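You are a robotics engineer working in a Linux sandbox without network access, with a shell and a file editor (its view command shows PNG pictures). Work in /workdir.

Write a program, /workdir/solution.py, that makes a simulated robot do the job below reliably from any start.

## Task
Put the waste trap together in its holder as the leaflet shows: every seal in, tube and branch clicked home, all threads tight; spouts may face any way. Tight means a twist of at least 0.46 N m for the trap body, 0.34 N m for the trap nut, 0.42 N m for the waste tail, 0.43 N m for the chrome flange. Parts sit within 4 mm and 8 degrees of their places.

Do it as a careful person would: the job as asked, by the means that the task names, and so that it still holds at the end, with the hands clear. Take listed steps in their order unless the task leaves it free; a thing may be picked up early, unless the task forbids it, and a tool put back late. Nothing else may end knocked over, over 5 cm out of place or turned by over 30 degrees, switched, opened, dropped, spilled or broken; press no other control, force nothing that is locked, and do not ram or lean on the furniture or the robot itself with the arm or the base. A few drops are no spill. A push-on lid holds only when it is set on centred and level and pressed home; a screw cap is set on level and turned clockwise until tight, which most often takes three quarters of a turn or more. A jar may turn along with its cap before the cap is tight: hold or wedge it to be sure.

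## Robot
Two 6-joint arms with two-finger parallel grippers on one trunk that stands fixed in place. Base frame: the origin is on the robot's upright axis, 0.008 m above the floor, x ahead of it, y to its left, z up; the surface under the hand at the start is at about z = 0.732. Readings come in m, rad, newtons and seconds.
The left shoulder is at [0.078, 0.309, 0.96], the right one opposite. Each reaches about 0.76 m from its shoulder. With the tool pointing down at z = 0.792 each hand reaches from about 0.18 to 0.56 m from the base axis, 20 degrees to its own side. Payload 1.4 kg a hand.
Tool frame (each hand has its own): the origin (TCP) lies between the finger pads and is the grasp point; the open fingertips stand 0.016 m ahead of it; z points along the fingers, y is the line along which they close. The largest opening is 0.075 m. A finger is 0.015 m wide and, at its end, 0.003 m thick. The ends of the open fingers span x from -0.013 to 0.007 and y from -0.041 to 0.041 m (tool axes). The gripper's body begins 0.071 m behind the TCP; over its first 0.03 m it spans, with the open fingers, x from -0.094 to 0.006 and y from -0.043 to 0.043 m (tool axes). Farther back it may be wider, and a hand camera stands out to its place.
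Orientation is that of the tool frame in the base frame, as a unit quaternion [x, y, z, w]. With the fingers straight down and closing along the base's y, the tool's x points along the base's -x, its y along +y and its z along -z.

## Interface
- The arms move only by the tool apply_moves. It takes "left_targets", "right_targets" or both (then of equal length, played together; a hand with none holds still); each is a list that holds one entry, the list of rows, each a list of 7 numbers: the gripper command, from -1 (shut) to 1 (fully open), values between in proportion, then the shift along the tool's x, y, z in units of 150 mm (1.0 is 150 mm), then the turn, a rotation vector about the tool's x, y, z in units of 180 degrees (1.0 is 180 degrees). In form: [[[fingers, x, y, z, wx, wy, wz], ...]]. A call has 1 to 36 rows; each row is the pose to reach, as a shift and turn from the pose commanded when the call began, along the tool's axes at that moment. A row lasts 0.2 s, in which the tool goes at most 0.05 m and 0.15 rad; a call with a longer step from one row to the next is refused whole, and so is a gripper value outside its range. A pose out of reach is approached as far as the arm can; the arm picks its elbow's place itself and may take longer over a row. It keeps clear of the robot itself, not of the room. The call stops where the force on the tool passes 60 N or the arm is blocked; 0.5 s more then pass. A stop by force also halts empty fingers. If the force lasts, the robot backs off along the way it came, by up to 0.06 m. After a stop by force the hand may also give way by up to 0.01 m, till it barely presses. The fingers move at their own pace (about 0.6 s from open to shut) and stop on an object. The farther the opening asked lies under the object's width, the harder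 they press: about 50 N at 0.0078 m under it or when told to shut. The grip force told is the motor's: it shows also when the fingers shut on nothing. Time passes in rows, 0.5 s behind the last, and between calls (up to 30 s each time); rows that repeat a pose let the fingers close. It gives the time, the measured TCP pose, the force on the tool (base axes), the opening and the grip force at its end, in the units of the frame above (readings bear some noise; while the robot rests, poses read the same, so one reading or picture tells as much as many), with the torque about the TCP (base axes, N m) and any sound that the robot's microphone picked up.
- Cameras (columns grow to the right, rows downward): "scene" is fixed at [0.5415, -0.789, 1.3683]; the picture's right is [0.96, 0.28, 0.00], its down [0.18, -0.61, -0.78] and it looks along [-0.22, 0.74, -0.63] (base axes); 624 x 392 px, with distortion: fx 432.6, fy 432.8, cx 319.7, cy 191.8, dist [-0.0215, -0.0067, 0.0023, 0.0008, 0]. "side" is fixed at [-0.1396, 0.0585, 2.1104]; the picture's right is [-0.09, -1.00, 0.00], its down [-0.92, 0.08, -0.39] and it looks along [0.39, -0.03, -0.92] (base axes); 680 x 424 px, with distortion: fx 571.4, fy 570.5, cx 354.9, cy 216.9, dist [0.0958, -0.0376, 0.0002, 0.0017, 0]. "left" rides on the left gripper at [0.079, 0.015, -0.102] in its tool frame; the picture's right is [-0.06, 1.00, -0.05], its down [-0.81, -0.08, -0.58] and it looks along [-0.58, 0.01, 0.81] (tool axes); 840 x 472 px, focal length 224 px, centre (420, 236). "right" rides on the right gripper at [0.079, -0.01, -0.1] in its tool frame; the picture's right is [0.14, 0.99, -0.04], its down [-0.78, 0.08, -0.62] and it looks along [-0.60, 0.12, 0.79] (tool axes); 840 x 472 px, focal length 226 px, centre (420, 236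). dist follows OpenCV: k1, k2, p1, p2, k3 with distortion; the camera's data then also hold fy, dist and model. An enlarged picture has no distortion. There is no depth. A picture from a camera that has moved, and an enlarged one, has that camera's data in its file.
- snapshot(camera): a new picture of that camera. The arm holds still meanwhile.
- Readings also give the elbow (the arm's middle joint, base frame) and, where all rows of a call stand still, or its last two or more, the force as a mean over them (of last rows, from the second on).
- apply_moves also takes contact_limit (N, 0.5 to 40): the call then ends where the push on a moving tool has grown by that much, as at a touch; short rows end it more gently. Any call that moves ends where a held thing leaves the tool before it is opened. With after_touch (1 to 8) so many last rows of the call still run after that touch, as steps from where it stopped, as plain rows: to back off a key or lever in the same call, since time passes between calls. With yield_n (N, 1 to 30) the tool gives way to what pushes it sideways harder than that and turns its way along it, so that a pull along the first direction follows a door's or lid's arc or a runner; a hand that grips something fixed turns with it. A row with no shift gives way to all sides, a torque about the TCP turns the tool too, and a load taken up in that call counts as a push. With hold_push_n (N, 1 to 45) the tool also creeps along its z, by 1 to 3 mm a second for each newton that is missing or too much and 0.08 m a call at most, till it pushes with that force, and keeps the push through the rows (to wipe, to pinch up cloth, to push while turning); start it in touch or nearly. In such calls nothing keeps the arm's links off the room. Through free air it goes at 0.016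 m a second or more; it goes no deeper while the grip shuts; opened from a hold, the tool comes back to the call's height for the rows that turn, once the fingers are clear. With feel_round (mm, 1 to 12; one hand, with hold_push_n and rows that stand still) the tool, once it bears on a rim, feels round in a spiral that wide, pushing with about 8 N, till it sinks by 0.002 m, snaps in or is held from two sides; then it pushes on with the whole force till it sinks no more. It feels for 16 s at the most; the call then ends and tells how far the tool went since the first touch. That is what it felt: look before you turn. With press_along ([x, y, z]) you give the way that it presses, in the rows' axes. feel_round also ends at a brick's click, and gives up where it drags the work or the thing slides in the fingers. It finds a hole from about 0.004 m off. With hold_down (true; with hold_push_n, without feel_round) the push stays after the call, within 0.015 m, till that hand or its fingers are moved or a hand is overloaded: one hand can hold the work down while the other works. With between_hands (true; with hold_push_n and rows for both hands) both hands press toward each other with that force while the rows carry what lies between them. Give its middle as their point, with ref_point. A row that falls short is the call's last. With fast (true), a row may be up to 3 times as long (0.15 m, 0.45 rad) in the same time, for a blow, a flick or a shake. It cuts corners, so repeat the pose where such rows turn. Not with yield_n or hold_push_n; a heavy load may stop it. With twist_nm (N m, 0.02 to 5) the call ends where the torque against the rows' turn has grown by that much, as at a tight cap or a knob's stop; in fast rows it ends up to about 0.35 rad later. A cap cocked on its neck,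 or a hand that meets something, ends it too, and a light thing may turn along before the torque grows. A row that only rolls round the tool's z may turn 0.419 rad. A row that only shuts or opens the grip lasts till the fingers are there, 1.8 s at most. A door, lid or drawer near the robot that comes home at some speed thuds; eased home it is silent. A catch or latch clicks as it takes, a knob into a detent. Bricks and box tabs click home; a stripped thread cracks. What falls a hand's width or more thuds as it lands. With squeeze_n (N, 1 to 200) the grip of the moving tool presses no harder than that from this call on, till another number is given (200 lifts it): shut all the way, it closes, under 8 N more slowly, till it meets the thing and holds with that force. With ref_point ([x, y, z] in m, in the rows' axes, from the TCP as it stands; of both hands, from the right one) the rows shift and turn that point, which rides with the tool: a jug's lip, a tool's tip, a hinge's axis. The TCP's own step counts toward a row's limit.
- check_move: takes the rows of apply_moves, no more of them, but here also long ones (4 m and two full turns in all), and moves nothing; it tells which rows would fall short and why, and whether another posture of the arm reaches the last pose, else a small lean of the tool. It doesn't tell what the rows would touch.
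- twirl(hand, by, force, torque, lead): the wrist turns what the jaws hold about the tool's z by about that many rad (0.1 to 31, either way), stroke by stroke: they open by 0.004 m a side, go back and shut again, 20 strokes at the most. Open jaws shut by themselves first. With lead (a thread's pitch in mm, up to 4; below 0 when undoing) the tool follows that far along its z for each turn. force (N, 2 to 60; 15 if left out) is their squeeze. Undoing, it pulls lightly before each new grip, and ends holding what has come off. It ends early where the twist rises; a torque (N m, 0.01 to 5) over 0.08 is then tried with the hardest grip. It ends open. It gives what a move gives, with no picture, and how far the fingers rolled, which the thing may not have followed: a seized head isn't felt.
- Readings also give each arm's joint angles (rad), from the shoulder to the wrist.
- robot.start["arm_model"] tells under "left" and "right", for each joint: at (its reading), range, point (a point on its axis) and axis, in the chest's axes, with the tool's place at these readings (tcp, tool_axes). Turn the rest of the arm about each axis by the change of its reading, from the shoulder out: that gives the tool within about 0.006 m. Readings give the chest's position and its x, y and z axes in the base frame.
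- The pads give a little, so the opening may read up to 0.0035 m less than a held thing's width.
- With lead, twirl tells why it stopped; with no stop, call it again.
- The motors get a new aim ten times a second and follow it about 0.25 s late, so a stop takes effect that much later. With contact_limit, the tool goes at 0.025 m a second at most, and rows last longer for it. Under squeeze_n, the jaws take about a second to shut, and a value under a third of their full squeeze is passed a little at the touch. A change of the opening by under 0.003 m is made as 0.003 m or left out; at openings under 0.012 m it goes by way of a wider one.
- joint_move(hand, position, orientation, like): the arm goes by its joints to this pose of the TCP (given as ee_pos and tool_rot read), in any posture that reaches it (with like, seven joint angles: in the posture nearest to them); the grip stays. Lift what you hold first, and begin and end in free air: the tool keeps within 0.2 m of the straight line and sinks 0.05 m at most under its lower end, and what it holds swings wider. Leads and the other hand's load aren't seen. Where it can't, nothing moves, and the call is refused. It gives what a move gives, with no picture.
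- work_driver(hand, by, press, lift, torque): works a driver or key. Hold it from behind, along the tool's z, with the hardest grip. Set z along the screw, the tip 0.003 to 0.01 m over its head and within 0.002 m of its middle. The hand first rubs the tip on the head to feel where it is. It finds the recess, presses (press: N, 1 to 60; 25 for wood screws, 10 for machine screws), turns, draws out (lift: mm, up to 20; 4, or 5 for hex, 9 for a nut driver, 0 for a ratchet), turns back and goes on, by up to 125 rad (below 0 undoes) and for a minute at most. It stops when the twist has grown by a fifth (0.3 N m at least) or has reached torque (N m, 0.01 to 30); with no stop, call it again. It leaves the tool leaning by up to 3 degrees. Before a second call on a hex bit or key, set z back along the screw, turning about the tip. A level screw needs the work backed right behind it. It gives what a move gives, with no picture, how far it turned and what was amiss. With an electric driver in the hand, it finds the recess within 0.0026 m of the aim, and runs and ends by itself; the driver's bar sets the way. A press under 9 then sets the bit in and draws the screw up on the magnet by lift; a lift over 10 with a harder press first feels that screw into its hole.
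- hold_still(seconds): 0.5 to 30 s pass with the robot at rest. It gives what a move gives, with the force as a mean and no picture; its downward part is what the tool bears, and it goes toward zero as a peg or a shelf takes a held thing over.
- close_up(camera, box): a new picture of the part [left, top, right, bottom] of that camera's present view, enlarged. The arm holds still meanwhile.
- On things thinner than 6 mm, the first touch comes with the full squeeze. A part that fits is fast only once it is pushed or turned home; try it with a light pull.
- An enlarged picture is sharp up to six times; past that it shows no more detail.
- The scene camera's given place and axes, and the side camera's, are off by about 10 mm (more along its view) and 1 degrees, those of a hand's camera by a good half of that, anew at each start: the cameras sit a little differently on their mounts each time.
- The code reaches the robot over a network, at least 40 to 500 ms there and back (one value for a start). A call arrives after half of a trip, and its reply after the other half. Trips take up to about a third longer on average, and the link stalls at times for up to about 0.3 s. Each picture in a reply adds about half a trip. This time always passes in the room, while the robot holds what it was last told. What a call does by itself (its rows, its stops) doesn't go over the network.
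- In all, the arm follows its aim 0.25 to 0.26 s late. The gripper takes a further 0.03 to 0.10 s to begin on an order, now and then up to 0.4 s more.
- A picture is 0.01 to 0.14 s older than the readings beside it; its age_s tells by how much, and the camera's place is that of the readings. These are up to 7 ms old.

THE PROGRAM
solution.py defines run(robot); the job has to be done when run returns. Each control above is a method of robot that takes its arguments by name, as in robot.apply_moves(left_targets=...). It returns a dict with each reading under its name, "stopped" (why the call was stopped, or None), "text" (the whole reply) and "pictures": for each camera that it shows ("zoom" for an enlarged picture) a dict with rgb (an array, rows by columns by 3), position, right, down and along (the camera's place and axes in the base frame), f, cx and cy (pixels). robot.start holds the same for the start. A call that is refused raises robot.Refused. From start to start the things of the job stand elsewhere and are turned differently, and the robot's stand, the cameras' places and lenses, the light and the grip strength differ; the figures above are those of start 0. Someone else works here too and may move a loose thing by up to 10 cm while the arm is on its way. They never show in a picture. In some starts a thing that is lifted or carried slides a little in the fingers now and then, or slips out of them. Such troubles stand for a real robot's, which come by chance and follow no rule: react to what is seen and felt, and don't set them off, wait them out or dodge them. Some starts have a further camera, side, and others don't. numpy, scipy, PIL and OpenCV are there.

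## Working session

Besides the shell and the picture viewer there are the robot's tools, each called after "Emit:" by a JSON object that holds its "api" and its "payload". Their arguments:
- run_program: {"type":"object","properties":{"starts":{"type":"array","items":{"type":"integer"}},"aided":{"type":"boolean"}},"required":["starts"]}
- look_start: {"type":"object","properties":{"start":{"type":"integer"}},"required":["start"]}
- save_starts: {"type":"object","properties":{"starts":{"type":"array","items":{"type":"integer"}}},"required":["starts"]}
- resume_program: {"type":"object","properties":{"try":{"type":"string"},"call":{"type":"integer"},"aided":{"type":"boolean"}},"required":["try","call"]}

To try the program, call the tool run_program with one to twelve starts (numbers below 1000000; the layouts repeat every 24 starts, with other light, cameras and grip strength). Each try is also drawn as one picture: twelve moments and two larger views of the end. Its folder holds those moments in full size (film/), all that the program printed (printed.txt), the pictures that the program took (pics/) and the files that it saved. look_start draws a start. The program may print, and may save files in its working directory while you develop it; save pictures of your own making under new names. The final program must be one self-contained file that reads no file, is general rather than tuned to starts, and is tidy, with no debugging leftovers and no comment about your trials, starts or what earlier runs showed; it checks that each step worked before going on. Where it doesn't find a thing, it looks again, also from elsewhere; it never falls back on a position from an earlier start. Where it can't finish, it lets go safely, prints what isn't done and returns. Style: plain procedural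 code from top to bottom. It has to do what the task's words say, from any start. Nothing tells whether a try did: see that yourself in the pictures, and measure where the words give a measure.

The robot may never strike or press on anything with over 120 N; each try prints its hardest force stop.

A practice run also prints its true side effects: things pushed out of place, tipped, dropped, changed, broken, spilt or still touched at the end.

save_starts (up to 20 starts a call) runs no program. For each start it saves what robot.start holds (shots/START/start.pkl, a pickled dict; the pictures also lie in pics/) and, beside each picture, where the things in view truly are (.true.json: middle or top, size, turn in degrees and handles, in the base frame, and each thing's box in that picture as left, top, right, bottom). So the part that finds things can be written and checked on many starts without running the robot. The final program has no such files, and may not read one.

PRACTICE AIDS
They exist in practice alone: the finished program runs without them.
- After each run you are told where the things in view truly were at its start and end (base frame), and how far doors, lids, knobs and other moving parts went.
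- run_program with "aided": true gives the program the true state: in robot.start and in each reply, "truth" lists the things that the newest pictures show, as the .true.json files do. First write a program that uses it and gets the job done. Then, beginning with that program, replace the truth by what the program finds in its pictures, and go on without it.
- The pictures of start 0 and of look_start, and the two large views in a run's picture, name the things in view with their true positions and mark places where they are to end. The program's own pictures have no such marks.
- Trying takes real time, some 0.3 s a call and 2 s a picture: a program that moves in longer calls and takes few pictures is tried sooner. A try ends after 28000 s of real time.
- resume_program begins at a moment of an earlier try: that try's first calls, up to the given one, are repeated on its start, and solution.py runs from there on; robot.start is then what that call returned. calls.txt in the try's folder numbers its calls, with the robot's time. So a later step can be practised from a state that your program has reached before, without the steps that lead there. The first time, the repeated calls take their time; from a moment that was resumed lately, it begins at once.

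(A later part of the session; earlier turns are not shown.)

```bash
cd /workdir && cat src/j_work.py
```

```text
# ---------------------------------------------------------------- picking up and putting down

def nearby(part):
    return [other for name, other in world["parts"].items()
            if name != part["name"] and np.linalg.norm(other["foot"] - part["foot"]) < 0.13]


def held_part(hand):
    position, axes = true_pose(hand)
    return moved(world[hand]["load"], position, turn_vector(axes), np.zeros(3))


def as_load(hand, part):
    position, axes = true_pose(hand)
    return moved(part, -position, turn_vector(axes.T), position)


def grips(hand, name):
    """Whether the fingers stand as far apart as the part is wide."""
    width = GRIPS[name][1]
    return max(width - 5 * MM, 1 * MM) < reading(hand, "finger_gap") < width + 2.5 * MM


def shown_in(view, points, others):
    """Which points are in the picture and hidden neither by the hand nor by the other parts."""
    sight = points + np.arange(1, 90, 1.5)[:, None, None] * MM * unit(view["place"] - points)
    shown = in_picture(view, points) & ~behind_hand(view, points)
    for other in others:
        shown &= ~inside_part(other, sight).any(0)
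    return shown


def colour_share(part, view, others=()):
    """The share of a part, as far as it is not hidden, that shows its colour in a view."""
    points = points_within(part)
    points = points[shown_in(view, points, others)]
    return float(np.mean(colour_match(part["name"], [view], points) > 0.03)) if len(points) > 8 else 0.0


def see_part(hand, name):
    """Measure a loose part from near by; false if it is not where it was."""
    part = world["parts"][name]
    view = look(hand, box_around(part, 0.016))
    (part,), share = measure([part], view, nearby(part), 0.014, 0.014, 4 * DEG)
    (part,), share = refine([part], [view], nearby(part), tilt_spread=4 * DEG)
    if share < 0.3 or colour_share(part, view, nearby(part)) < 0.5:
        return False
    world["parts"][name] = part
    return True


def see_load(hand, view, others=()):
    """Measure where the held part sits in the fingers."""
    name = world[hand]["load"]["name"]
    if not grips(hand, name):
        raise RuntimeError(f"the {name} slipped out of the fingers")
    held = held_part(hand)
    (held,), share = max(refine([held], [view], others, tilt_spread=4 * DEG), measure([held], view, others, tilt_spread=4 * DEG),
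                         key=lambda result: result[1])
    if share > 0.25:
        world[hand]["load"] = as_load(hand, held)


def tips_under(load):
    """How far the fingertips reach below a held part's foot."""
    return ((load["foot"] - FINGER_OUTLINE[3:5]) @ load["axis"]).max()


def pick(hand, load):
    """Take a loose part into the given hold."""
    name = load["name"]
    take_turn(hand)
    for looked in range(3):
        cost, pose, spin = best_grasp(hand, load, world["parts"][name])
        if cost == np.inf:
            raise RuntimeError(f"the {name} cannot be gripped as planned")
        hover = joints_holding(hand, load, pose["foot"] + hover_height(pose) * UP, spin, pose["axis"])
        if looked and is_at(hand, hover, 16, 16) and np.abs(hover - true_joints(hand))[4:].max() < 18 * DEG:
            break
        travel(hand, hover, gap=opening_for(name), rest=1)
        if not see_part(hand, name):
            world["missing"].add(name)
            raise RuntimeError(f"the {name} is not where it was")
    path = [joints_holding(hand, load, pose["foot"] + height * UP, spin, pose["axis"])
            for height in (hover_height(pose) - 0.015, 0.008, 0.004, 0.002, 0)]
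    go(hand, path[:-1], speed=0.4)
    settle(hand, path[-1], 1.8, 1.3 if name in RINGS else 2)
    command(hand, [], grip=0)
    if not grips(hand, name):
        rise(hand, 0.03, grip=opening_for(name))
        raise RuntimeError(f"the grasp missed the {name}")
    world[hand]["load"] = dict(load, spout=world["parts"].pop(name)["spout"] @ true_pose(hand)[1])
    go(hand, [path[1], hover], speed=0.5)
    see_load(hand, look(hand, box_around(held_part(hand), 0.012)))


def let_go(hand, part):
    world[hand]["load"], world["parts"][part["name"]] = None, part
    rise(hand, hover_height(part), grip=opening_for(part["name"]))


def free_spots(hand, name):
    """Places on the board with room for a part, the handiest first."""
    board = world["board"]
    spots = board["centre"] + np.reshape(np.mgrid[-0.13:0.11:0.02, -0.32:0.33:0.02, 0:1].T, (-1, 3)) @ board["axes"].T
    room = room_distance(spots + 0.01 * UP, [name]) - (SPOUTS[name][2] if name in SPOUTS else radius_of(name))
    worth = np.minimum(room, 0.035)
    for user in (hand, nearest_hand(world["parts"]["trap cup"]["foot"])):
        worth -= 0.8 * (np.linalg.norm((spots - shoulder(user))[:, :2], axis=1) - 0.45) ** 2
    chosen = []
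    for index in np.argsort(-worth):
        if room[index] > 0.008 and all(np.linalg.norm(spots[index] - spot) > 0.035 for spot in chosen):
            chosen.append(spots[index])
    return chosen[:10]


def best_place(hand, load, lying=False):
    """Cost, pose and spin of the best way to put a held part on the board."""
    name, options = load["name"], [(np.inf, None, 0.0)]
    for rank, spot in enumerate(free_spots(hand, name)):
        out = unit((spot - shoulder(hand)) * [1, 1, 0])
        for axis in (out, -out) if lying else (UP,):
            pose = solid(name, spot + lying * (radius_of(name) * UP - height_of(name) / 2 * axis), axis)
            cost, spin = best_spin(hand, load, pose["foot"], 0.03, axis, carried=True)
            options.append((cost + 0.05 * rank, pose, spin))
    return min(options, key=lambda option: option[0])


def put_down(hand):
    """Stand the held part on a free spot of the board, or lay it there."""
    load = world[hand]["load"]
    cost, pose, spin = best_place(hand, load)
    if cost == np.inf:
        cost, pose, spin = best_place(hand, load, lying=True)
    if cost == np.inf:
        raise RuntimeError(f"there is no place to put the {load['name']} down")

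    def at(height):
        return joints_holding(hand, world[hand]["load"], pose["foot"] + height * MM * UP, spin, pose["axis"])

    travel(hand, at(30))
    see_load(hand, look(hand, box_around(held_part(hand), 0.012)))
    for height in range(8, -21, -4):
        go(hand, [at(height + 3), at(height + 1), at(height)], speed=0.3)
        if (held_part(hand)["foot"] - pose["foot"])[2] > (height + 4) * MM and reading(hand, "ft_force")[2] > 1:
            break
    go(hand, [true_joints(hand)])
    part = held_part(hand)
    let_go(hand, dict(pose, foot=part["foot"], spout=part["spout"]))


def plan_relay(part):
    """The cheapest way to bring a part to a handier place, standing if that can be: cost, hand and hold."""
    options = [(np.inf, None, None)]
    for hand in HANDS:
        for load in ways_to_hold(part["name"], range(-175, 181, 5)):
            cost = best_grasp(hand, load, part)[0] + 2 * max(abs(load["lean"]) / DEG - 45, 0) / 45
            if cost < min(options, key=lambda option: option[0])[0]:
                placing = best_place(hand, load)[0]
                options.append((cost + (placing if placing < np.inf else 10 + best_place(hand, load, lying=True)[0]), hand, load))
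    return min(options, key=lambda option: option[0])


def fetch(name):
    """Take a part into a hold in which it can be fitted, if need be by way of a handier place. Returns the hand."""
    for _ in range(4):
        cost, hand, load = plan_fitting(world["parts"][name])
        direct = cost < 4.5
        if not direct:
            relay = plan_relay(world["parts"][name])
            direct = cost < relay[0] + 2
            cost, hand, load = (cost, hand, load) if direct else relay
        if cost == np.inf:
            raise RuntimeError(f"the {name} is out of reach")
        pick(hand, load)
        if direct and not (name in RUBBER and tips_under(world[hand]["load"]) > 4 * MM):
            return hand
        put_down(hand)
    raise RuntimeError(f"the {name} did not come into a useful hold")
```

```bash
cd /workdir && cat src/k_fit.py dev/dbg.py dev/e8.py dev/mk.sh
```

```text
# ---------------------------------------------------------------- the growing trap

def stack():
    return [world["parts"][name] for name in world["fitted"]]


def stack_axis():
    return world["parts"]["trap cup"]["axis"]


def rim_for(name):
    """The middle of the rim over or into which a part goes."""
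    base = world["parts"][SEATS[name][0]]
    return base["foot"] + height_of(base["name"]) * base["axis"]


def seated(name, short=0.0):
    """A part as it stands when it is home, or short of that."""
    return solid(name, rim_for(name) + (short - SEATS[name][1] * MM) * stack_axis(), stack_axis())


def upper_stack():
    top = max(box_around(part, 0)[:, 2].max() for part in stack())
    return [part for part in stack() if middle_of(part)[2] > top - 0.085]


def see_stack(view, others=(), sideways=12 * MM):
    """Measure where the trap stands, and how it leans, for the hand that looks."""
    upper = upper_stack()
    found, share = measure(upper, view, others, sideways, 10 * MM, 1 * DEG)
    if share > 0.25:
        for part in stack():
            world["parts"][part["name"]] = moved(part, found[0]["foot"] - upper[0]["foot"],
                                                 np.cross(upper[0]["axis"], found[0]["axis"]), upper[0]["foot"])
    return share > 0.25


def look_at_joint(hand, part):
    return look(hand, np.r_[box_around(part, 0.01), box_around(solid("trap cup", rim_for(part["name"]) - 0.055 * UP), 0.01)])


def see_joint(hand):
    """Measure the held part and the trap in one picture. Returns the offset of the part's mouth from the rim."""
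    name = world[hand]["load"]["name"]
    view = look_at_joint(hand, held_part(hand))
    see_load(hand, view, upper_stack())
    see_stack(view, [held_part(hand)])
    held = held_part(hand)
    return held["foot"] + MOUTHS.get(name, 0) * held["axis"] - rim_for(name)


def facing_spin(hand):
    """The spin at which the tool points at the trap the way the arm does."""
    return np.arctan2(*(world["parts"]["trap cup"]["foot"] - shoulder(hand))[1::-1])


def spin_range(hand, load):
    """The spins between which a hand can turn a part on its seat."""
    spins = facing_spin(hand) + np.arange(-90, 91, 5) * DEG
    q = joints_holding(hand, load, seated(load["name"], 3 * MM)["foot"], spins)
    free = (joint_room(q) > 0.16) & (q[:, 2] > 0.75) & (clearance(hand, q, FULL_GAP, None, [load["name"], *world["fitted"]]) > 6 * MM)
    runs, count = ndimage.label(free)
    spins = spins[runs == 1 + np.bincount(runs)[1:].argmax()] if count else spins[18:19]
    return spins[0], spins[-1]


def fitting_spin(hand, load):
    """Cost and spin of the best way to hold a part from over the trap down to its seat."""
    name, turns = load["name"], np.arange(-60, 61, 6) * DEG
    feet = np.linspace(seated(name)["foot"], rim_for(name) + 0.04 * UP, 3)[:, None]
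    q = joints_holding(hand, load, feet, facing_spin(hand) + turns)
    cost = strain(hand, q, opening_for(name), None, (name, *world["fitted"])).max(0) + 4 * turns ** 2
    return cost.min(), facing_spin(hand) + turns[cost.argmin()]


def plan_fitting(part):
    """The best way to carry a part from where it stands onto the trap: cost beyond that of the best hold, hand and hold."""
    name, options, least = part["name"], [(np.inf, None, None)], 100.0
    for hand in HANDS:
        for load in ways_to_hold(name, range(0, 61, 5)) if part["axis"][2] > 0.7 else []:
            cost = fitting_spin(hand, load)[0] + (load["lean"] / (30 * DEG) - 0.5) ** 2
            if name in TIGHT and cost < np.inf:
                cost += (50 * DEG / (np.ptp(spin_range(hand, load)) + 0.01)) ** 2
            least = min(least, cost)
            options.append((cost + best_grasp(hand, load, part)[0] if cost < np.inf else cost, hand, load))
    cost, hand, load = min(options, key=lambda option: option[0])
    return cost - least, hand, load


def over_rim(hand, spin, low, offset, height, tilt=0.0):
    """Joint angles that hold the load's mouth over the rim, tilted down to the side low and shifted that way, in mm."""
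    load = world[hand]["load"]
    axis = unit(stack_axis() + np.tan(tilt) * low)
    mouth = rim_for(load["name"]) + MM * (offset * low + height * stack_axis())
    return joints_holding(hand, load, mouth - MOUTHS.get(load["name"], 0) * axis, spin, axis)


def line_up(hand, goal, sideways=1.5, upward=3.0):
    """Bring the load to a goal over the trap, looking until the picture agrees."""
    for _ in range(3):
        settle(hand, goal(), 0.8 * sideways, 0.8 * upward)
        see_joint(hand)
        if is_at(hand, goal(), sideways, upward):
            break


# ---------------------------------------------------------------- setting a part on

def set_on(hand):
    """Start the held part on its rim: tilted, with the near edge first, then drawn home and righted. Returns the spin."""
    name = world[hand]["load"]["name"]
    spin = fitting_spin(hand, world[hand]["load"])[1]
    side, skirt = -1 if name in GOES_INSIDE else 1, MOUTHS.get(name, 0) / MM

    def at(offset, height, tilt=1.0):
        return over_rim(hand, spin, -heading(spin), side * offset, height, tilt * min(3.7 / BORES[name], 13 * DEG))

    travel(hand, at(3.5, 28 + skirt), rest=1)
    see_joint(hand)
    if skirt:
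        go(hand, [at(3.5, height + skirt) for height in (18, 13, 11, 10)], speed=0.5)
        line_up(hand, lambda: at(3.5, 10 + skirt), 2.5, 5)
    for attempt in range(5):
        go(hand, [at(3.5, height) for height in (16, 11, 9, 8)], speed=0.5)
        line_up(hand, lambda: at(3.5, 8))
        settle(hand, at(3.5, -0.5), 1.5, 1.3)
        dbg_joint(hand)
        pull = 3 + attempt
        go(hand, [at(1.5, -1.5), at(-1, -2), at(-pull, -2.5), at(-pull, -2.5)])
        dbg_joint(hand)
        go(hand, [at(-pull, -4 - step / 2, 1 - step / 7) for step in range(8)] + [at(-1, -8, 0), at(0, -9, 0)])
        if see_joint(hand)[2] < -3 * MM:
            return spin
        go(hand, [at(0, 4, 0), at(0, 16, 0)], speed=0.5)
    raise RuntimeError(f"the {name} would not start on the {SEATS[name][0]}")


def slide_down(hand, spin, short, push):
    """Lower a started part, with a little twisting, to some millimetres short of its seat."""
    name = world[hand]["load"]["name"]
    depth = SEATS[name][1] - MOUTHS.get(name, 0) / MM - short
    heights = np.linspace(-9, -depth, 2 + int(abs(depth - 9) / 4))[1:]
    path = [over_rim(hand, spin + 3 * DEG * (-1) ** i, UP, 0, height) for i, height in enumerate(heights)]
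    go(hand, path + [over_rim(hand, spin, UP, 0, -depth)], push=[0] * len(path) + [push])


def hook_seal(hand):
    """Hook the far side of a seal that is held by its wall over the rim, draw it on and let go."""
    load = world[hand]["load"]
    name, spin = load["name"], fitting_spin(hand, load)[1]
    low, tilt = load["side"] * heading(spin + np.pi / 2), 11.5 * DEG

    def at(offset, height):
        near = np.clip(tips_under(world[hand]["load"]) / MM + 1.5, 2, 4.5)
        return over_rim(hand, spin, low, offset, height + near - BORES[name] * np.sin(tilt), tilt)

    travel(hand, at(3, 28), rest=1)
    see_joint(hand)
    go(hand, [at(3, height) for height in (17, 12, 10, 9)], speed=0.5)
    line_up(hand, lambda: at(3, 9), 2, 3)
    line_up(hand, lambda: at(3, 0), 1.5, 1.5)
    for _ in range(3):
        settle(hand, at(-2, 0), 0.7, 2.5, 3)
        see_stack(look_at_joint(hand, held_part(hand)), [held_part(hand)])
        log('  hook', r1([miss(hand, at(-2, 0)) @ v for v in (low, heading(spin), UP)], -1e3), rel(name))
        if is_at(hand, at(-2, 0), 1.1, 3):
            break
    let_go(hand, seated(name))
    return spin


def tamp(hand, name, lean, spin):
    """Wipe a ring down its neck with a fingertip on either side."""
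    hold = as_held(name, lean)
    first, last = np.clip(spin_range(hand, hold), spin - 50 * DEG, spin + 50 * DEG)

    def at(height, angle=spin):
        return joints_holding(hand, hold, rim_for(name) + (height * MM - GRIPS[name][0]) * stack_axis(), angle, stack_axis())

    go(hand, [at(height) for height in (24, 17, 14)], gap=(2 * BORES[name] + 1) * MM, speed=0.5)
    settle(hand, at(14), 1.2, 4)
    end = height_of(name) / MM - SEATS[name][1]
    start = max(end, -5)
    turns = np.r_[np.linspace(spin, last, 6), np.linspace(last, first, 12), np.linspace(first, last, 12), np.linspace(last, spin, 6)]
    heights = np.interp(np.arange(len(turns)), [0, 6, 22], [start, start, end])
    go(hand, [at(height) for height in np.linspace(10, start, 5)] + [at(*pose) for pose in zip(heights, turns)])
    dbg_look(hand, name, 'tamp')
    go(hand, [at(height) for height in np.linspace(end + 3, 32, 6)], grip=(2 * BORES[name] + 6) * MM)


def ring_lift(view, name):
    """How many millimetres the middle and the highest side of a ring on its neck are above the seat; infinite if it is not there."""
    part, corners, (first, second) = seated(name), section(name), across_axes(stack_axis())
    angles, lifts = np.arange(36) * np.pi / 18, np.arange(-2, int(SEATS[name][1]) + 5)
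    ways = np.cos(angles)[:, None] * first + np.sin(angles)[:, None] * second
    points = np.array([part["foot"] + radius * ways[:, None] + (height + lifts[:, None] * MM) * part["axis"]
                       for radius, height in 0.6 * corners + 0.4 * corners.mean(0)])
    shown = shown_in(view, points.reshape(-1, 3), upper_stack()).reshape(points.shape[:-1])
    match = colour_match(name, [view], points) * shown
    level = max(0.03, 0.5 * np.percentile(match.mean(0).max(1), 75))
    score = (np.sign(match - level) * shown).mean(0)
    poses = np.reshape(np.mgrid[-1:lifts[-1], -9:10, -9:10].T, (-1, 3))
    poses = poses[np.hypot(poses[:, 1], poses[:, 2]) <= np.minimum(poses[:, 0] + 1, lifts[-1] - poses[:, 0])]
    heights = np.round(poses @ [np.ones(36), np.cos(angles), np.sin(angles)]).astype(int) - lifts[0]
    totals = score[np.arange(36), heights].sum(1) - 0.1 * np.hypot(poses[:, 1], poses[:, 2])
    middle, *slant = poses[totals.argmax()]
    log('#%d lift' % DBG['n'], middle, r1(slant), 'total %.1f level %.2f' % (totals.max(), level), rel(name))
    return (middle, middle + np.hypot(*slant)) if totals.max() > 7 else (np.inf, np.inf)


def is_home(hand, name):
    """Look whether a part sits in its place."""
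    view = look_at_joint(hand, seated(name))
    see_stack(view, [] if name in RINGS else [seated(name)])
    if name in RINGS:
        return ring_lift(view, name)[1] < 4
    part = seated(name)
    (found,), share = measure([part], view, upper_stack(), 6 * MM, 2 * MM, 3 * DEG)
    log('  home?', name, r1(middle_of(found) - middle_of(part), 1e3), 'share %.2f colour %.2f' % (share, colour_share(part, view, upper_stack())), rel(name))
    return share > 0.25 and np.linalg.norm(middle_of(found) - middle_of(part)) < 3 * MM


# ---------------------------------------------------------------- clicks and threads

def click_home(hand, spin):
    """Press on the held part, harder and harder, until it clicks."""
    q = joints_holding(hand, world[hand]["load"], held_part(hand)["foot"], spin)
    clicked, push = False, 0
    while not clicked and push < 48:
        go(hand, [q] * 3, push=push + np.array([3, 6, 8]), rest=1)
        rep(hand, 'press %d' % (push + 8)); log(sounds())
        clicked, push = "click" in world["reply"]["text"], push + 8
        dbg_look(hand, world[hand]["load"]["name"], 'press')
    go(hand, [true_joints(hand)] * 4, push=push * np.array([0.7, 0.4, 0.15, 0]))
    return clicked


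def twist_on(hand, centre):
    """The torque with which the hand twists something clockwise about an upright axis."""
    return float((reading(hand, "ft_torque") + np.cross(true_pose(hand)[0] - centre, reading(hand, "ft_force")))[2])


def screw_home(hand, spin):
    """Turn the held part clockwise, stroke by stroke, until it is tight."""
    name = world[hand]["load"]["name"]
    hold, foot = as_held(name, world[hand]["load"]["lean"]), held_part(hand)["foot"]
    first, last = spin_range(hand, hold)
    wanted, turned = TIGHT[name] + 0.45, 0.0

    def arc(start, end, step):
        spins = np.linspace(start, end, 2 + int(abs(end - start) / (step * DEG)))[1:]
        return joints_holding(hand, world[hand]["load"], foot - min(turned / 2.5, 6) * MM * UP, spins)

    def regrip(start, end):
        world[hand]["load"] = hold
        path = arc(start, end, 7)
        go(hand, path, grip=opening_for(name))
        settle(hand, path[-1], 2.5 * MM, 2)
        return end

    for stroke in range(40):
        path = arc(spin, first, 7 if turned + spin - first < 600 * DEG else 4.5)
        stopped = go(hand, [*path, path[-1]], push=[4] * len(path) + [0], grip=0, twist_nm=0.3)
        closing = true_pose(hand)[1][:, 1]
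        reached = first + (np.arctan2(-closing[0], closing[1]) - first + 1) % (2 * np.pi) - 1
        turned += spin - reached
        log('  stroke %d..%d turned %d twist %.2f' % (spin / DEG, reached / DEG, turned / DEG, twist_on(hand, foot)), r1(reading(hand, 'ft_force')), r1(reading(hand, 'finger_gap'), 1e3), (stopped or '')[:70], sounds())
        if not stopped and twist_on(hand, foot) < 0.4:
            if turned > 1500 * DEG:
                return False
            spin = regrip(reached, last)
            continue
        spin = regrip(reached, min(last, (first + last) / 2 + 20 * DEG))
        twist = 0.0
        for step in range(8):
            angle = np.clip((wanted + 0.08 - twist) / 0.075, 2, 8) * DEG
            go(hand, arc(spin, spin - angle, 2.5), push=4, grip=None if step else 0)
            spin, twist = spin - angle, twist_on(hand, foot)
            log('    proof %.1f %.2f' % (spin / DEG, twist), sounds())
            if twist > wanted or spin < first:
                break
        go(hand, arc(spin, spin + twist / 0.09 * DEG, 4))
        if twist > wanted:
            return True
        spin = regrip(spin, last)
    return False


def fit(name):
    """Fetch a part and fit it; raises RuntimeError if that did not work."""
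    hand = fetch(name)
    lean = world[hand]["load"]["lean"]
    if name in RUBBER:
        spin = hook_seal(hand)
    else:
        spin = set_on(hand)
        slide_down(hand, spin, 6 if name in TIGHT else 3 if name in RINGS else 0, 0 if name in RINGS else 3)
        dbg_look(hand, name, 'slid')
        done = screw_home(hand, spin) if name in TIGHT else click_home(hand, spin) if name in CLICKS else True
        let_go(hand, seated(name))
        if not done:
            raise RuntimeError(f"the {name} did not go home")
    for _ in range(3 if name in RINGS else 0):
        if is_home(hand, name):
            return
        tamp(hand, name, lean, spin)
    if not is_home(hand, name):
        raise RuntimeError(f"the {name} does not sit in its place")


import pickle, time, os
np.set_printoptions(precision=4, suppress=True, linewidth=170)
DBG = dict(n=0, truth={}, log=None, img=0)
def log(*a):
    if DBG['log'] is None: DBG['log'] = open('log.txt', 'w')
    print(*a, file=DBG['log'], flush=True)
def truth_of(reply): return {t['name']: t for t in reply.get('truth', [])}
def r1(v, k=1, d=1): return np.round(np.asarray(v) * k, d).tolist()
def rep(hand, tag=''):
    r = world['reply']; q = read_joints(hand); p = true_pose(hand)[0]
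    if 'trap cup' in world.get('parts', {}): p = p - world['parts']['trap cup']['foot']
    log('#%d' % DBG['n'], tag, hand[0], 'p', r1(p, 1e3), 'a-q', r1(world[hand]['aim'] - q, 1 / DEG), 'F', r[hand + '_ft_force'], 'Tz', r[hand + '_ft_torque'][2], 'g', r1(r[hand + '_finger_gap'], 1e3), r[hand + '_gripper_force'], r.get('sound') or r.get('sounds') or '', (r['stopped'] or '')[:90])
def slim(): return {k: v for k, v in world.items() if k not in ('robot', 'reply', 'filled', 'within')}
def pack(v, q=None):
    v = {k: x for k, x in v.items() if k not in ('tensor', 'maps', 'cache')}
    v['rgb'] = cv2.imencode('.png', v['rgb'])[1] if q is None else cv2.imencode('.jpg', v['rgb'], [cv2.IMWRITE_JPEG_QUALITY, q, cv2.IMWRITE_JPEG_SAMPLING_FACTOR, cv2.IMWRITE_JPEG_SAMPLING_FACTOR_444])[1]
    return v
def checkpoint(tag):
    pickle.dump((DBG['n'], slim()), open('ck%d.pkl' % DBG['n'], 'wb')); log('CHECKPOINT', DBG['n'], tag)
def restore(robot, path):
    DBG['n'], w = pickle.load(open(path, 'rb')); world.clear(); world.update(w); world.update(robot=robot, reply=robot.start); world.setdefault('missing', set())
_call = call
def call(control, **a):
    DBG['calls'] = DBG.get('calls', 0) + 1; assert DBG['calls'] < DBG.get('max', 400)
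    r = _call(control, **a); DBG['n'] += 1; DBG['truth'].update(truth_of(r)); return r
_measure = measure
def measure(parts, view, others=(), *a, **k):
    out, share = _measure(parts, view, others, *a, **k); os.makedirs('m', exist_ok=True); DBG['img'] += 1
    pickle.dump(dict(view=pack(view, 93), before=parts, after=out, others=others, share=share, truth=dict(DBG['truth']), args=(a, k)), open('m/%03d_%d.pkl' % (DBG['n'], DBG['img']), 'wb'))
    if DBG.get('verbose', 1): log('  measure', DBG['n'], parts[-1]['name'], 'moved', r1(middle_of(out[-1]) - middle_of(parts[-1]), 1e3), 'tilt', r1(out[-1]['axis'][:2], 1 / DEG), 'share %.2f' % share)
    return out, share
def rel(name):
    T = DBG['truth']
    if name not in T or 'trap cup' not in T: return None
    return 'TRUE %s tilt %s' % (r1(tpos(name)[0], 1, 0), T[name]['tilt'])
    t = T[name]; c = np.array([*t['centre'][:2], t['foot_top_z'][0]])
    if name in SPOUTS: c = c - heading(t['yaw'] * DEG) * (t['size'][0] - t['size'][1]) / 2
    return '%s TRUE %s yaw %s tilt %s' % (name, r1(c - [*T['trap cup']['centre'][:2], T['trap cup']['foot_top_z'][0]], 1e3), t['yaw'], t['tilt'])
_settle = settle
def settle(hand, q, *a, **k):
    n = DBG['n']; F = turn(-q[0] * UP); e0 = miss(hand, q); r = _settle(hand, q, *a, **k); log('  settle', DBG['n'] - n, r1(F @ e0, -1e3), r1(F @ miss(hand, q), -1e3)); return r
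def sounds():
    return [l[:120] for l in world['reply']['text'].split('\n') if not l.startswith(('left', 'right', 'chest', 'time_s', 'stopped'))] or ''
def dbg_look(hand, name, tag):
    rep(hand, tag); part = held_part(hand) if world[hand]['load'] else seated(name); measure([part], look_at_joint(hand, part), upper_stack(), 2 * MM, 2 * MM); log('   ', rel(name), 'cup tilt', DBG['truth']['trap cup']['tilt'])
_see_joint = see_joint
def see_joint(hand):
    o = _see_joint(hand); n = world[hand]['load']['name']; log('#%d joint' % DBG['n'], r1(turn(-facing_spin(hand) * UP) @ o, 1e3), 'F', r1(reading(hand, 'ft_force')), 'axis', r1(stack_axis()[:2], 1 / DEG), rel(n), 'cup tilt', DBG['truth']['trap cup']['tilt']); return o
_pick = pick
def pick(hand, load):
    log('#%d PICK' % DBG['n'], load['name'], hand, 'lean %d' % round(load['lean'] / DEG), load['side'], 't %d' % world['reply']['time_s']); _pick(hand, load); l = world[hand]['load']
    log('#%d picked' % DBG['n'], 'gap', r1(reading(hand, 'finger_gap'), 1e3), 'off', r1(middle_of(l) - middle_of(load), 1e3), r1(l['axis'] - load['axis'], 1 / DEG))
def tpos(name):
    T = DBG['truth']; t = T[name]; c = np.array(t['centre'], float)
    if name in SPOUTS: c = c - heading(t['yaw'] * DEG) * (t['size'][0] - t['size'][1]) / 2
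    return (c - height_of(name) / 2 * UP - T['trap cup']['centre'] + 0.026 * UP) / MM, t['tilt']
def learn(names):
    for name in names:
        for attempt in range(3):
            try:
                if name in world['missing'] or name not in world['parts']: search(name)
                fit(name); break
            except RuntimeError as e:
                log('ERR', e)
                if any(world[h]['load'] for h in HANDS): return
                if 'home' in str(e) or 'place' in str(e): break
        p, tilt = tpos(name); base = SEATS[name][0]; depth = tpos(base)[0][2] + height_of(base) / MM - p[2]
        log('RESULT', name, r1(p), 'tilt', tilt, 'depth %.1f' % depth, 'guess', SEATS[name][1], 't %d' % world['reply']['time_s'], time.strftime('%H:%M:%S'))
        if np.hypot(*p[:2]) > 14 or (name not in RINGS and (min(tilt, 180 - tilt) > 10 or abs(depth - SEATS[name][1]) > 9)): return
        if name in CLICKS:
            for n in SEATS:
                if name == 'dip tube' and n in ('red pipe seal', 'yellow slip ring', 'trap nut'): SEATS[n] = (SEATS[n][0], SEATS[n][1] - depth + SEATS[name][1])
            SEATS[name] = (base, depth)
        world['parts'][name] = seated(name); world['fitted'].append(name); checkpoint(name)
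def dbg_joint(hand):
    keep = dict(world['parts']), world[hand]['load']; log('   (dbg)'); see_joint(hand); world['parts'], world[hand]['load'] = keep
def dbg_views(views):
    pickle.dump(([pack(v, 93) for v in views], slim(), dict(DBG['truth'])), open('views%d.pkl' % DBG['n'], 'wb'))
def run(robot):
    DBG.update(max=800, verbose=0)
    wake(robot); survey(); checkpoint('survey'); log(time.strftime('%H:%M:%S'))
    learn(list(SEATS))
#!/bin/sh
# usage: mk.sh dev/eN.py  -> solution.py = src + debug hooks + experiment
cd /workdir; cat src/[a-y]_*.py dev/dbg.py "$@" > solution.py; python3 -m py_compile solution.py
```

```bash
cd /workdir && cat src/f_cal.py src/g_find.py | head -380
```

```text
# ---------------------------------------------------------------- self-calibration

# Poses from which the left hand looks over the board: x, y, z, azimuth, lean. The right hand mirrors them.
SURVEY_POSES = [(0.33, 0.33, 0.96, 5, 0), (0.40, 0.36, 0.93, 80, -25), (0.47, 0.20, 0.93, 45, 25),
                (0.38, 0.10, 0.91, 55, -15), (0.27, 0.12, 0.90, -15, 0), (0.41, 0.03, 0.91, -30, 10),
                (0.52, 0.15, 0.97, -25, 30), (0.50, 0.10, 0.90, 10, 50), (0.43, 0.20, 0.91, -110, -20), (0.50, 0.36, 0.93, -60, 20)]
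PARK = np.array([0.9, -0.1, 1.75, 1.3, 0.0, 0.0])
# An arm's fit: six joint offsets (degrees), its camera's shift (mm) and turn (degrees), and the sag of three joints.
FIT_SPREAD = np.array([2.0] * 6 + [0.3] * 3 + [0.6] * 3 + [0.6] * 3)
FINGER_OUTLINE = np.array([(6.6, 16.3, -31.3), (6.4, 7.6, -10.3), (6.6, 2.4, 16.3), (5.6, 0, 16.5), (-6.3, 0, 15.8),
                           (-31, 0.8, -12)]) * MM


def park_joints(hand):
    return PARK * [SIDE[hand], 1, 1, 1, 1, 1]


def survey_joints(hand, pose):
    x, y, z, azimuth, lean = pose
    return joints_for(hand, np.array([x, y * SIDE[hand], z]), tool_axes(azimuth * SIDE[hand] * DEG, lean * DEG))


def clear_of_hand(view):
    """A mask of the pixels that do not show the camera's own hand."""
    position, axes, _ = arm_at(view["hand"], view["q"])
    outline = np.array([[0.007, 0.05, 0.025], [0.01, 0.075, -0.06], [0.01, 0.075, -0.14]])
    outline = project(view, position + np.r_[outline, outline[::-1] * [1, -1, 1]] @ axes.T)
    return cv2.fillPoly(np.ones(view["rgb"].shape[:2], np.uint8), [np.int32(outline)], 0)


def features(view):
    gray, mask = cv2.cvtColor(view["rgb"], cv2.COLOR_RGB2GRAY), clear_of_hand(view)
    points, codes = cv2.SIFT_create(2000, contrastThreshold=0.015, enable_precise_upscale=True).detectAndCompute(gray, mask)
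    flat = (np.array([point.pt for point in points]) - view["centre"]) / view["f"]
    return np.c_[flat, np.ones(len(flat))], np.sqrt(codes / codes.sum(1, keepdims=True))


def shared_features(views):
    """Pairs of sight lines, in their cameras' axes, that two views have of one spot."""
    found, pairs = [features(view) for view in views], []
    for i, (lines_i, codes_i) in enumerate(found):
        for j, (lines_j, codes_j) in enumerate(found[:i]):
            distance = 2 - 2 * codes_i @ codes_j.T
            best, (first, second) = distance.argmin(1), np.partition(distance, 1, axis=1)[:, :2].T
            good = (first < 0.62 * second) & (distance.argmin(0)[best] == np.arange(len(best)))
            a, b = lines_i[good], lines_j[best[good]]
            near = np.abs(miss_angles(views[i], views[j], unit(a), unit(b))) < 9 * DEG
            if near.sum() < 20:
                continue
            _, agree = cv2.findEssentialMat(a[near, :2], b[near, :2], np.eye(3), cv2.RANSAC, 0.999, 1.2 / views[i]["f"])
            if agree is not None and agree.sum() >= 15:
                chosen = np.flatnonzero(near)[agree.ravel() > 0]
                chosen = chosen[::1 + len(chosen) // 80]
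                pairs.append((i, j, unit(a[chosen]), unit(b[chosen])))
    return pairs


def miss_angles(one, other, a, b):
    """By what angle sight lines of two views miss each other."""
    base, a, b = unit(other["place"] - one["place"]), a @ one["axes"].T, b @ other["axes"].T
    normal_a, normal_b = np.cross(base, a), np.cross(base, b)
    return (normal_a * b).sum(1) / np.sqrt((normal_a ** 2).sum(1) + (normal_b ** 2).sum(1) + 1e-3)


def robust_fit(residuals, start, spread, scales, step=1e-3):
    """Gauss-Newton with a prior about the start and a Cauchy loss whose scale shrinks."""
    values = np.array(start, float)
    for scale in scales:
        now = residuals(values)
        slopes = np.transpose([(residuals(values + step * e) - now) / step for e in np.eye(len(values))])
        weighted = slopes / (1 + (now / scale) ** 2)[:, None]
        values = values - np.linalg.solve(weighted.T @ slopes + np.diag(spread ** -2.0),
                                          weighted.T @ now + (values - start) / spread ** 2)
    return values


def finger_edges(hand, q, gap):
    position, axes, _ = arm_at(hand, q)
    sides = np.diff(FINGER_OUTLINE, axis=0)
    counts = np.ceil(np.linalg.norm(sides, axis=1) / (1.4 * MM)).astype(int)
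    shares = np.concatenate([(np.arange(count) + 0.5) / count for count in counts])[:, None]
    directions = np.repeat(sides, counts, axis=0)
    points = np.repeat(FINGER_OUTLINE[:-1], counts, axis=0) + shares * directions + [0, gap / 2, 0]
    return position + np.r_[points, points * [1, -1, 1]] @ axes.T, unit(np.r_[directions, directions * [1, -1, 1]]) @ axes.T


def calibrate_mount(view):
    """Find where a camera sits on its hand from the fingers' outline in its picture."""
    hand = view["hand"]
    position, axes, _ = arm_at(hand, view["q"])
    points, directions = finger_edges(hand, view["q"], view["gap"])
    rough = rough_shift(view, points, directions, 22 * MM, 20 * MM)
    shift, _, share = fit_edges([(view, points + rough, directions)], position + rough, 5 * MM, 0.6 * DEG)
    if share > 0.6:
        world[hand]["fit"][6:9] -= (rough + shift) @ axes / MM
    return share > 0.6


def calibrate(views):
    """Fit both arms' joint errors and camera mounts so that the sight lines of all views meet."""
    pairs = shared_features(views)

    def residuals(values):
        for view in views:
            locate_camera(view, values.reshape(2, -1)[HANDS.index(view["hand"])])
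        return np.concatenate([miss_angles(views[i], views[j], a, b) for i, j, a, b in pairs]) / (0.25 * DEG)

    values = robust_fit(residuals, np.concatenate([world[hand]["fit"] for hand in HANDS]), np.tile(FIT_SPREAD, 2), [10, 5, 3, 2, 1, 0.7, 0.5, 0.5])
    for hand, fit in zip(HANDS, values.reshape(2, -1)):
        world[hand]["fit"] = fit
    return np.median(np.abs(residuals(values)))


# ---------------------------------------------------------------- finding the board and the parts

CELL = 1.5 * MM
WORK_AREA = np.array([[0.14, -0.58], [0.84, 0.62]])


def cell_places(area, z=0.0):
    x, y = (np.arange(low, high, CELL, dtype=np.float32) for low, high in area.T)
    return np.stack(np.broadcast_arrays(x[:, None], y, np.float32(z)), -1)


def from_above(view, picture, area, z):
    """A picture laid onto the level plane at height z, as cells of the area (rows along x)."""
    steps = np.array([[0, CELL, 0], [CELL, 0, 0], [*area[0], z] - view["place"]]) @ view["axes"]
    lens = np.array([[view["f"], 0, view["centre"][0]], [0, view["f"], view["centre"][1]], [0, 0, 1]])
    size = [len(np.arange(low, high, CELL)) for low, high in area.T[::-1]]
    return cv2.warpPerspective(picture, lens @ steps.T, size, flags=cv2.INTER_LINEAR | cv2.WARP_INVERSE_MAP,
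                               borderMode=cv2.BORDER_REPLICATE)


def view_weights(views, area, z):
    """How much each view counts for each cell: near and steep views count most."""
    weights = []
    for view in views:
        sight = cell_places(area, z) - np.float32(view["place"])
        distance = np.linalg.norm(sight, axis=-1)
        shown = from_above(view, np.pad(clear_of_hand(view)[4:-4, 4:-4], 4), area, z) * (sight @ view["axes"][:, 2] > 0)
        weights.append(shown * (sight[..., 2] / distance) ** 2 * np.minimum(0.25 / distance, 1))
    return np.float32(weights / (np.sum(weights, axis=0) + 0.05))


def greenness(view):
    red, green, blue = np.moveaxis(cv2.GaussianBlur(np.float32(view["rgb"]), (0, 0), 0.7), -1, 0)
    return np.clip((np.log((green + 10) / (red + 10)) - 0.24) / 0.12, 0, 1) * (green > 0.85 * blue)


def green_share(views, area, z):
    """For each cell at height z, the share of the views that see the green board behind it."""
    return sum(weight * from_above(view, greenness(view), area, z) for view, weight in zip(views, view_weights(views, area, z)))


def level_edges(views, weights, area, z):
    """The edges on which the views agree at height z, as cosine and sine of their doubled direction."""
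    total = 0
    for view, weight in zip(views, weights):
        flat = cv2.GaussianBlur(np.float32(from_above(view, view["rgb"], area, z)), (0, 0), 0.6)
        dx, dy = cv2.Scharr(flat, -1, 0, 1), cv2.Scharr(flat, -1, 1, 0)
        xx, xy, yy = (np.einsum("ijk,ijk->ij", a, b) for a, b in ((dx, dx), (dx, dy), (dy, dy)))
        total = total + np.stack([xx - yy, 2 * xy]) * (weight / (xx + yy + (32 * 14) ** 2))
    return total


def open_rims(name, flipped):
    """Radius, height and visible share of the rims that a standing part shows from above."""
    corners = section(name)
    ways = heading(np.arange(12) * np.pi / 6) * 0.6 + UP * (-0.8 if flipped else 0.8)
    sight = (corners @ [[1, 0, 0], [0, 0, 1]])[:, None] + np.arange(0.5, 60)[:, None, None, None] * MM * ways
    shares = 1 - inside_part(solid(name, np.zeros(3)), sight).any(0).mean(1)
    return [(radius, height_of(name) - height if flipped else height, share)
            for (radius, height), share in zip(corners, shares) if radius > 5 * MM and share > 0.3]


def standing_scores(views, area, feet, flipped=False):
    """For each (name, height of its lower end), a map of how well its rims fit the edges about each cell."""
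    weights, levels = view_weights(views, area, feet[0][1] + 0.03), {}
    x, y = np.mgrid[-22:23, -22:23] * CELL
    for name, foot in feet:
        total, mass = 0, 0
        for radius, height, share in open_rims(name, flipped):
            level = round((foot + height) / (3 * MM))
            if level not in levels:
                levels[level] = level_edges(views, weights, area, level * 3 * MM)
            band = share * np.clip(1 - np.abs(np.hypot(x, y) - radius) / CELL, 0, 1)
            total += sum(cv2.filter2D(edges, -1, band * wave(2 * np.arctan2(y, x))) for edges, wave in zip(levels[level], (np.cos, np.sin)))
            mass += share * band.sum()
        yield total / np.float32(mass)


def peaks(score, area, count):
    """The places and values of a map's highest local maxima."""
    rows, columns = np.nonzero((score == cv2.dilate(score, np.ones((15, 15)))) & (score > 0))
    best = np.argsort(-score[rows, columns])[:count]
    return [(area[0] + CELL * np.array([rows[i], columns[i]]), score[rows[i], columns[i]]) for i in best]


def board_outline(views, z):
    green = cv2.morphologyEx(np.uint8(green_share(views, WORK_AREA, z) > 0.35), cv2.MORPH_OPEN, np.ones((7, 7)))
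    outline = max(cv2.findContours(green, cv2.RETR_EXTERNAL, cv2.CHAIN_APPROX_SIMPLE)[0], key=cv2.contourArea)
    return WORK_AREA[0] + CELL * cv2.boxPoints(cv2.minAreaRect(outline))[:, ::-1]


def find_board(views):
    """The board's middle, axes and height; the height is the one at which the seals on their bars are sharpest."""
    heights = np.arange(0.723, 0.785, 3 * MM)
    corners = board_outline(views, heights.mean())
    area = np.array([corners.min(0) - 0.05, corners.max(0) + 0.05])
    scores = [score.max() for score in standing_scores(views, area, [(name, z + BAR_HEIGHT) for z in heights for name in RINGS])]
    z = heights[ndimage.gaussian_filter1d(np.reshape(scores, (len(heights), -1)).sum(1), 1).argmax()]
    corners = board_outline(views, z)
    along = unit(np.r_[max(np.diff(corners, axis=0), key=np.linalg.norm), 0])
    along *= np.sign(along[1])
    world["board"] = dict(centre=np.r_[corners.mean(0), z], axes=np.transpose([np.cross(along, UP), along, UP]), area=area)


def best_views(views, part, count):
    """The views that show a part from nearest by and most steeply."""
    def worth(view):
        sight, box = view["place"] - middle_of(part), box_around(part, 0)
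        return np.mean(in_picture(view, box) & ~behind_hand(view, box)) ** 3 * sight[2] / (sight @ sight)

    return [view for view in sorted(views, key=worth, reverse=True)[:count] if worth(view) > 0.1]


def sample(view, picture, points, *more):
    pixels = np.clip(np.round(project(view, points)), 0, np.array(view["rgb"].shape[1::-1]) - 1).astype(int)
    return picture[(pixels[..., 1], pixels[..., 0], *more)]


def tint(colours):
    """Red against green, blue against green, and brightness, all as logarithms."""
    red, green, blue = np.moveaxis(np.log(np.float32(colours) + 10), -1, 0)
    return np.stack([red - green, blue - green, green], -1)


def colour_match(name, views, points):
    """From 0 to 1, how much the points look like the part in the views."""
    mean, spread = TINTS.get(name, WHITE)
    return np.mean([np.exp(-0.5 * (((tint(sample(view, view["rgb"], points)) - mean) / spread) ** 2).sum(-1))
                    for view in views], axis=0)


def points_within(part):
    cache = world.setdefault("within", {})
    if part["name"] not in cache:
        points = np.random.default_rng(0).uniform([-0.03, -0.03, 0], [0.03, 0.03, 0.07], (30000, 3))
        cache[part["name"]] = points[inside_part(solid(part["name"], np.zeros(3)), points)][:120]
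    return part["foot"] + cache[part["name"]] @ [*across_axes(part["axis"]), part["axis"]]


def edge_match(part, views, shifts):
    """For each shift of a part, how well its edges cover those in the views."""
    total = np.zeros(len(shifts))
    for view in views:
        if "maps" not in view:
            view["maps"] = np.stack([np.int8(127 * one) for one in edge_maps(view, 1.0)], -1)
        points, directions = visible_edges(part, view, spacing=3 * MM)
        if len(points):
            total += sample(view, view["maps"], points + shifts[:, None], direction_bins(view, points, directions)).mean(1) / 127
    return total / len(views)


def judge(part, views, step=CELL):
    """Shift a guess to where it fits best, and score it by its rims, its other edges and its colour."""
    steps = step * np.arange(-3, 4)
    shifts = np.stack(np.meshgrid(steps, steps, [-2 * MM, 0, 2 * MM]), -1).reshape(-1, 3)
    edges = edge_match(part, views, shifts)
    part = moved(part, shifts[edges.argmax()])
    colour = colour_match(part["name"], views, points_within(part)).mean()
    return dict(part, score=(part.get("rims", 3 * edges.max()) + 3 * edges.max()) * colour)


def board_height():
    return world["board"]["centre"][2]


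def beyond_board(points):
    """How far points lie outside the board's outline; negative inside."""
    offset = (points - world["board"]["centre"]) @ world["board"]["axes"]
    return (np.abs(offset[..., :2]) - BOARD_HALF).max(-1)


def standing_guesses(feet, views, area, flipped=False):
    guesses = []
    for (name, z), scores in zip(feet, standing_scores(views, area, feet, flipped)):
        ranked = []
        for place, rims in peaks(scores, area, 40):
            guess = dict(solid(name, [*place, z + flipped * height_of(name)], -UP if flipped else UP), rims=rims)
            near = best_views(views, guess, 6)
            if near and beyond_board(guess["foot"]) < 0.04:
                ranked.append((rims * colour_match(name, near, points_within(guess)).mean(), guess, near))
        guesses += [judge(guess, near) for _, guess, near in sorted(ranked, key=lambda entry: -entry[0])[:6]]
    return guesses


def lying_guesses(name, views, area, known):
    """Guesses for a part that lies on its side, where its colour shows and no known part is."""
    cells = cell_places(area, board_height() + radius_of(name))
    match = sum(weight * colour_match(name, [view], cells) for view, weight in zip(views, view_weights(views, area, cells[0, 0, 2])))
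    match *= beyond_board(cells) < 0.03
    for shape in (shape for part in known for shape in cylinders_of(part)):
        match *= cylinder_distance(cells, *shape) > 3 * MM
    guesses = []
    for place, _ in peaks(cv2.GaussianBlur(np.float32(match), (0, 0), 8), area, 5):
        middle = np.r_[place, cells[0, 0, 2]]
        angles = np.arange(0, 180 if name == "dip tube" else 360, 12) * DEG
        tries = [solid(name, middle - axis * height_of(name) / 2, axis) for axis in heading(angles)]
        near = best_views(views, tries[0], 5)
        if near:
            best = max((judge(guess, near, 2 * CELL) for guess in tries), key=lambda guess: guess["score"])
            tries = [moved(best, along * best["axis"], UP * angle * DEG) for angle in (-8, -4, 0, 4, 8) for along in (-0.008, 0, 0.008)]
            guesses.append(max((judge(guess, near) for guess in tries), key=lambda guess: guess["score"]))
    return guesses


def share_out(guesses, known):
    """Choose among the guesses so that each part has its own place and the scores add up highest."""
    def same_place(one, other):
        return np.linalg.norm((middle_of(one) - middle_of(other))[:2]) < 0.033

    sites, names = [], sorted({guess["name"] for guess in guesses})
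    for guess in sorted(guesses, key=lambda guess: -guess["score"]):
        if not any(same_place(guess, part) for part in known):
            site = next((site for site in sites if same_place(guess, next(iter(site.values())))), None)
            if site is None:
                sites.append(site := {})
            site.setdefault(guess["name"], guess)
    scores = np.reshape([site[name]["score"] if name in site else 0 for site in sites for name in names], (len(sites), len(names)))
    return [sites[i][names[j]] for i, j in zip(*linear_sum_assignment(-scores)) if scores[i, j] > 0.08]


def with_spout(part, views):
    """Add the direction of a part's spout: the one in which all views show its colour."""
    views, (first, second) = best_views(views, part, 6), across_axes(part["axis"])
    if part["name"] not in SPOUTS or not views:
        return part
    height, radius, reach = SPOUTS[part["name"]]
    angles = np.arange(0, 360, 5)[:, None] * DEG
    ways = np.cos(angles) * first + np.sin(angles) * second
    points = np.array([part["foot"] + far * ways + (height + up * radius) * part["axis"] + aside * radius * np.cross(part["axis"], ways)
                       for far in np.linspace(0.032, reach - 0.002, 5) for aside, up in ((0, 0), (-0.7, 0), (0.7, 0), (0, 0.7), (0, -0.7))])
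    match = np.sort([colour_match(part["name"], [view], points) for view in views], axis=0)[:4].mean((0, 1))
    return dict(part, spout=ways[ndimage.gaussian_filter1d(match, 1, mode="wrap").argmax()])


def find_parts(views):
    area = world["board"]["area"]
    feet = [(name, board_height() + BAR_HEIGHT * (name in RINGS)) for name in SECTIONS if name != "dip tube"]
    parts = [with_spout(part, views) for part in share_out(standing_guesses(feet, views, area), [])]
    parts += share_out(lying_guesses("dip tube", views, area, parts), parts)
    world["parts"] = {part["name"]: part for part in parts}
    world["bars"] = [part for part in parts if part["name"] in RINGS]
```

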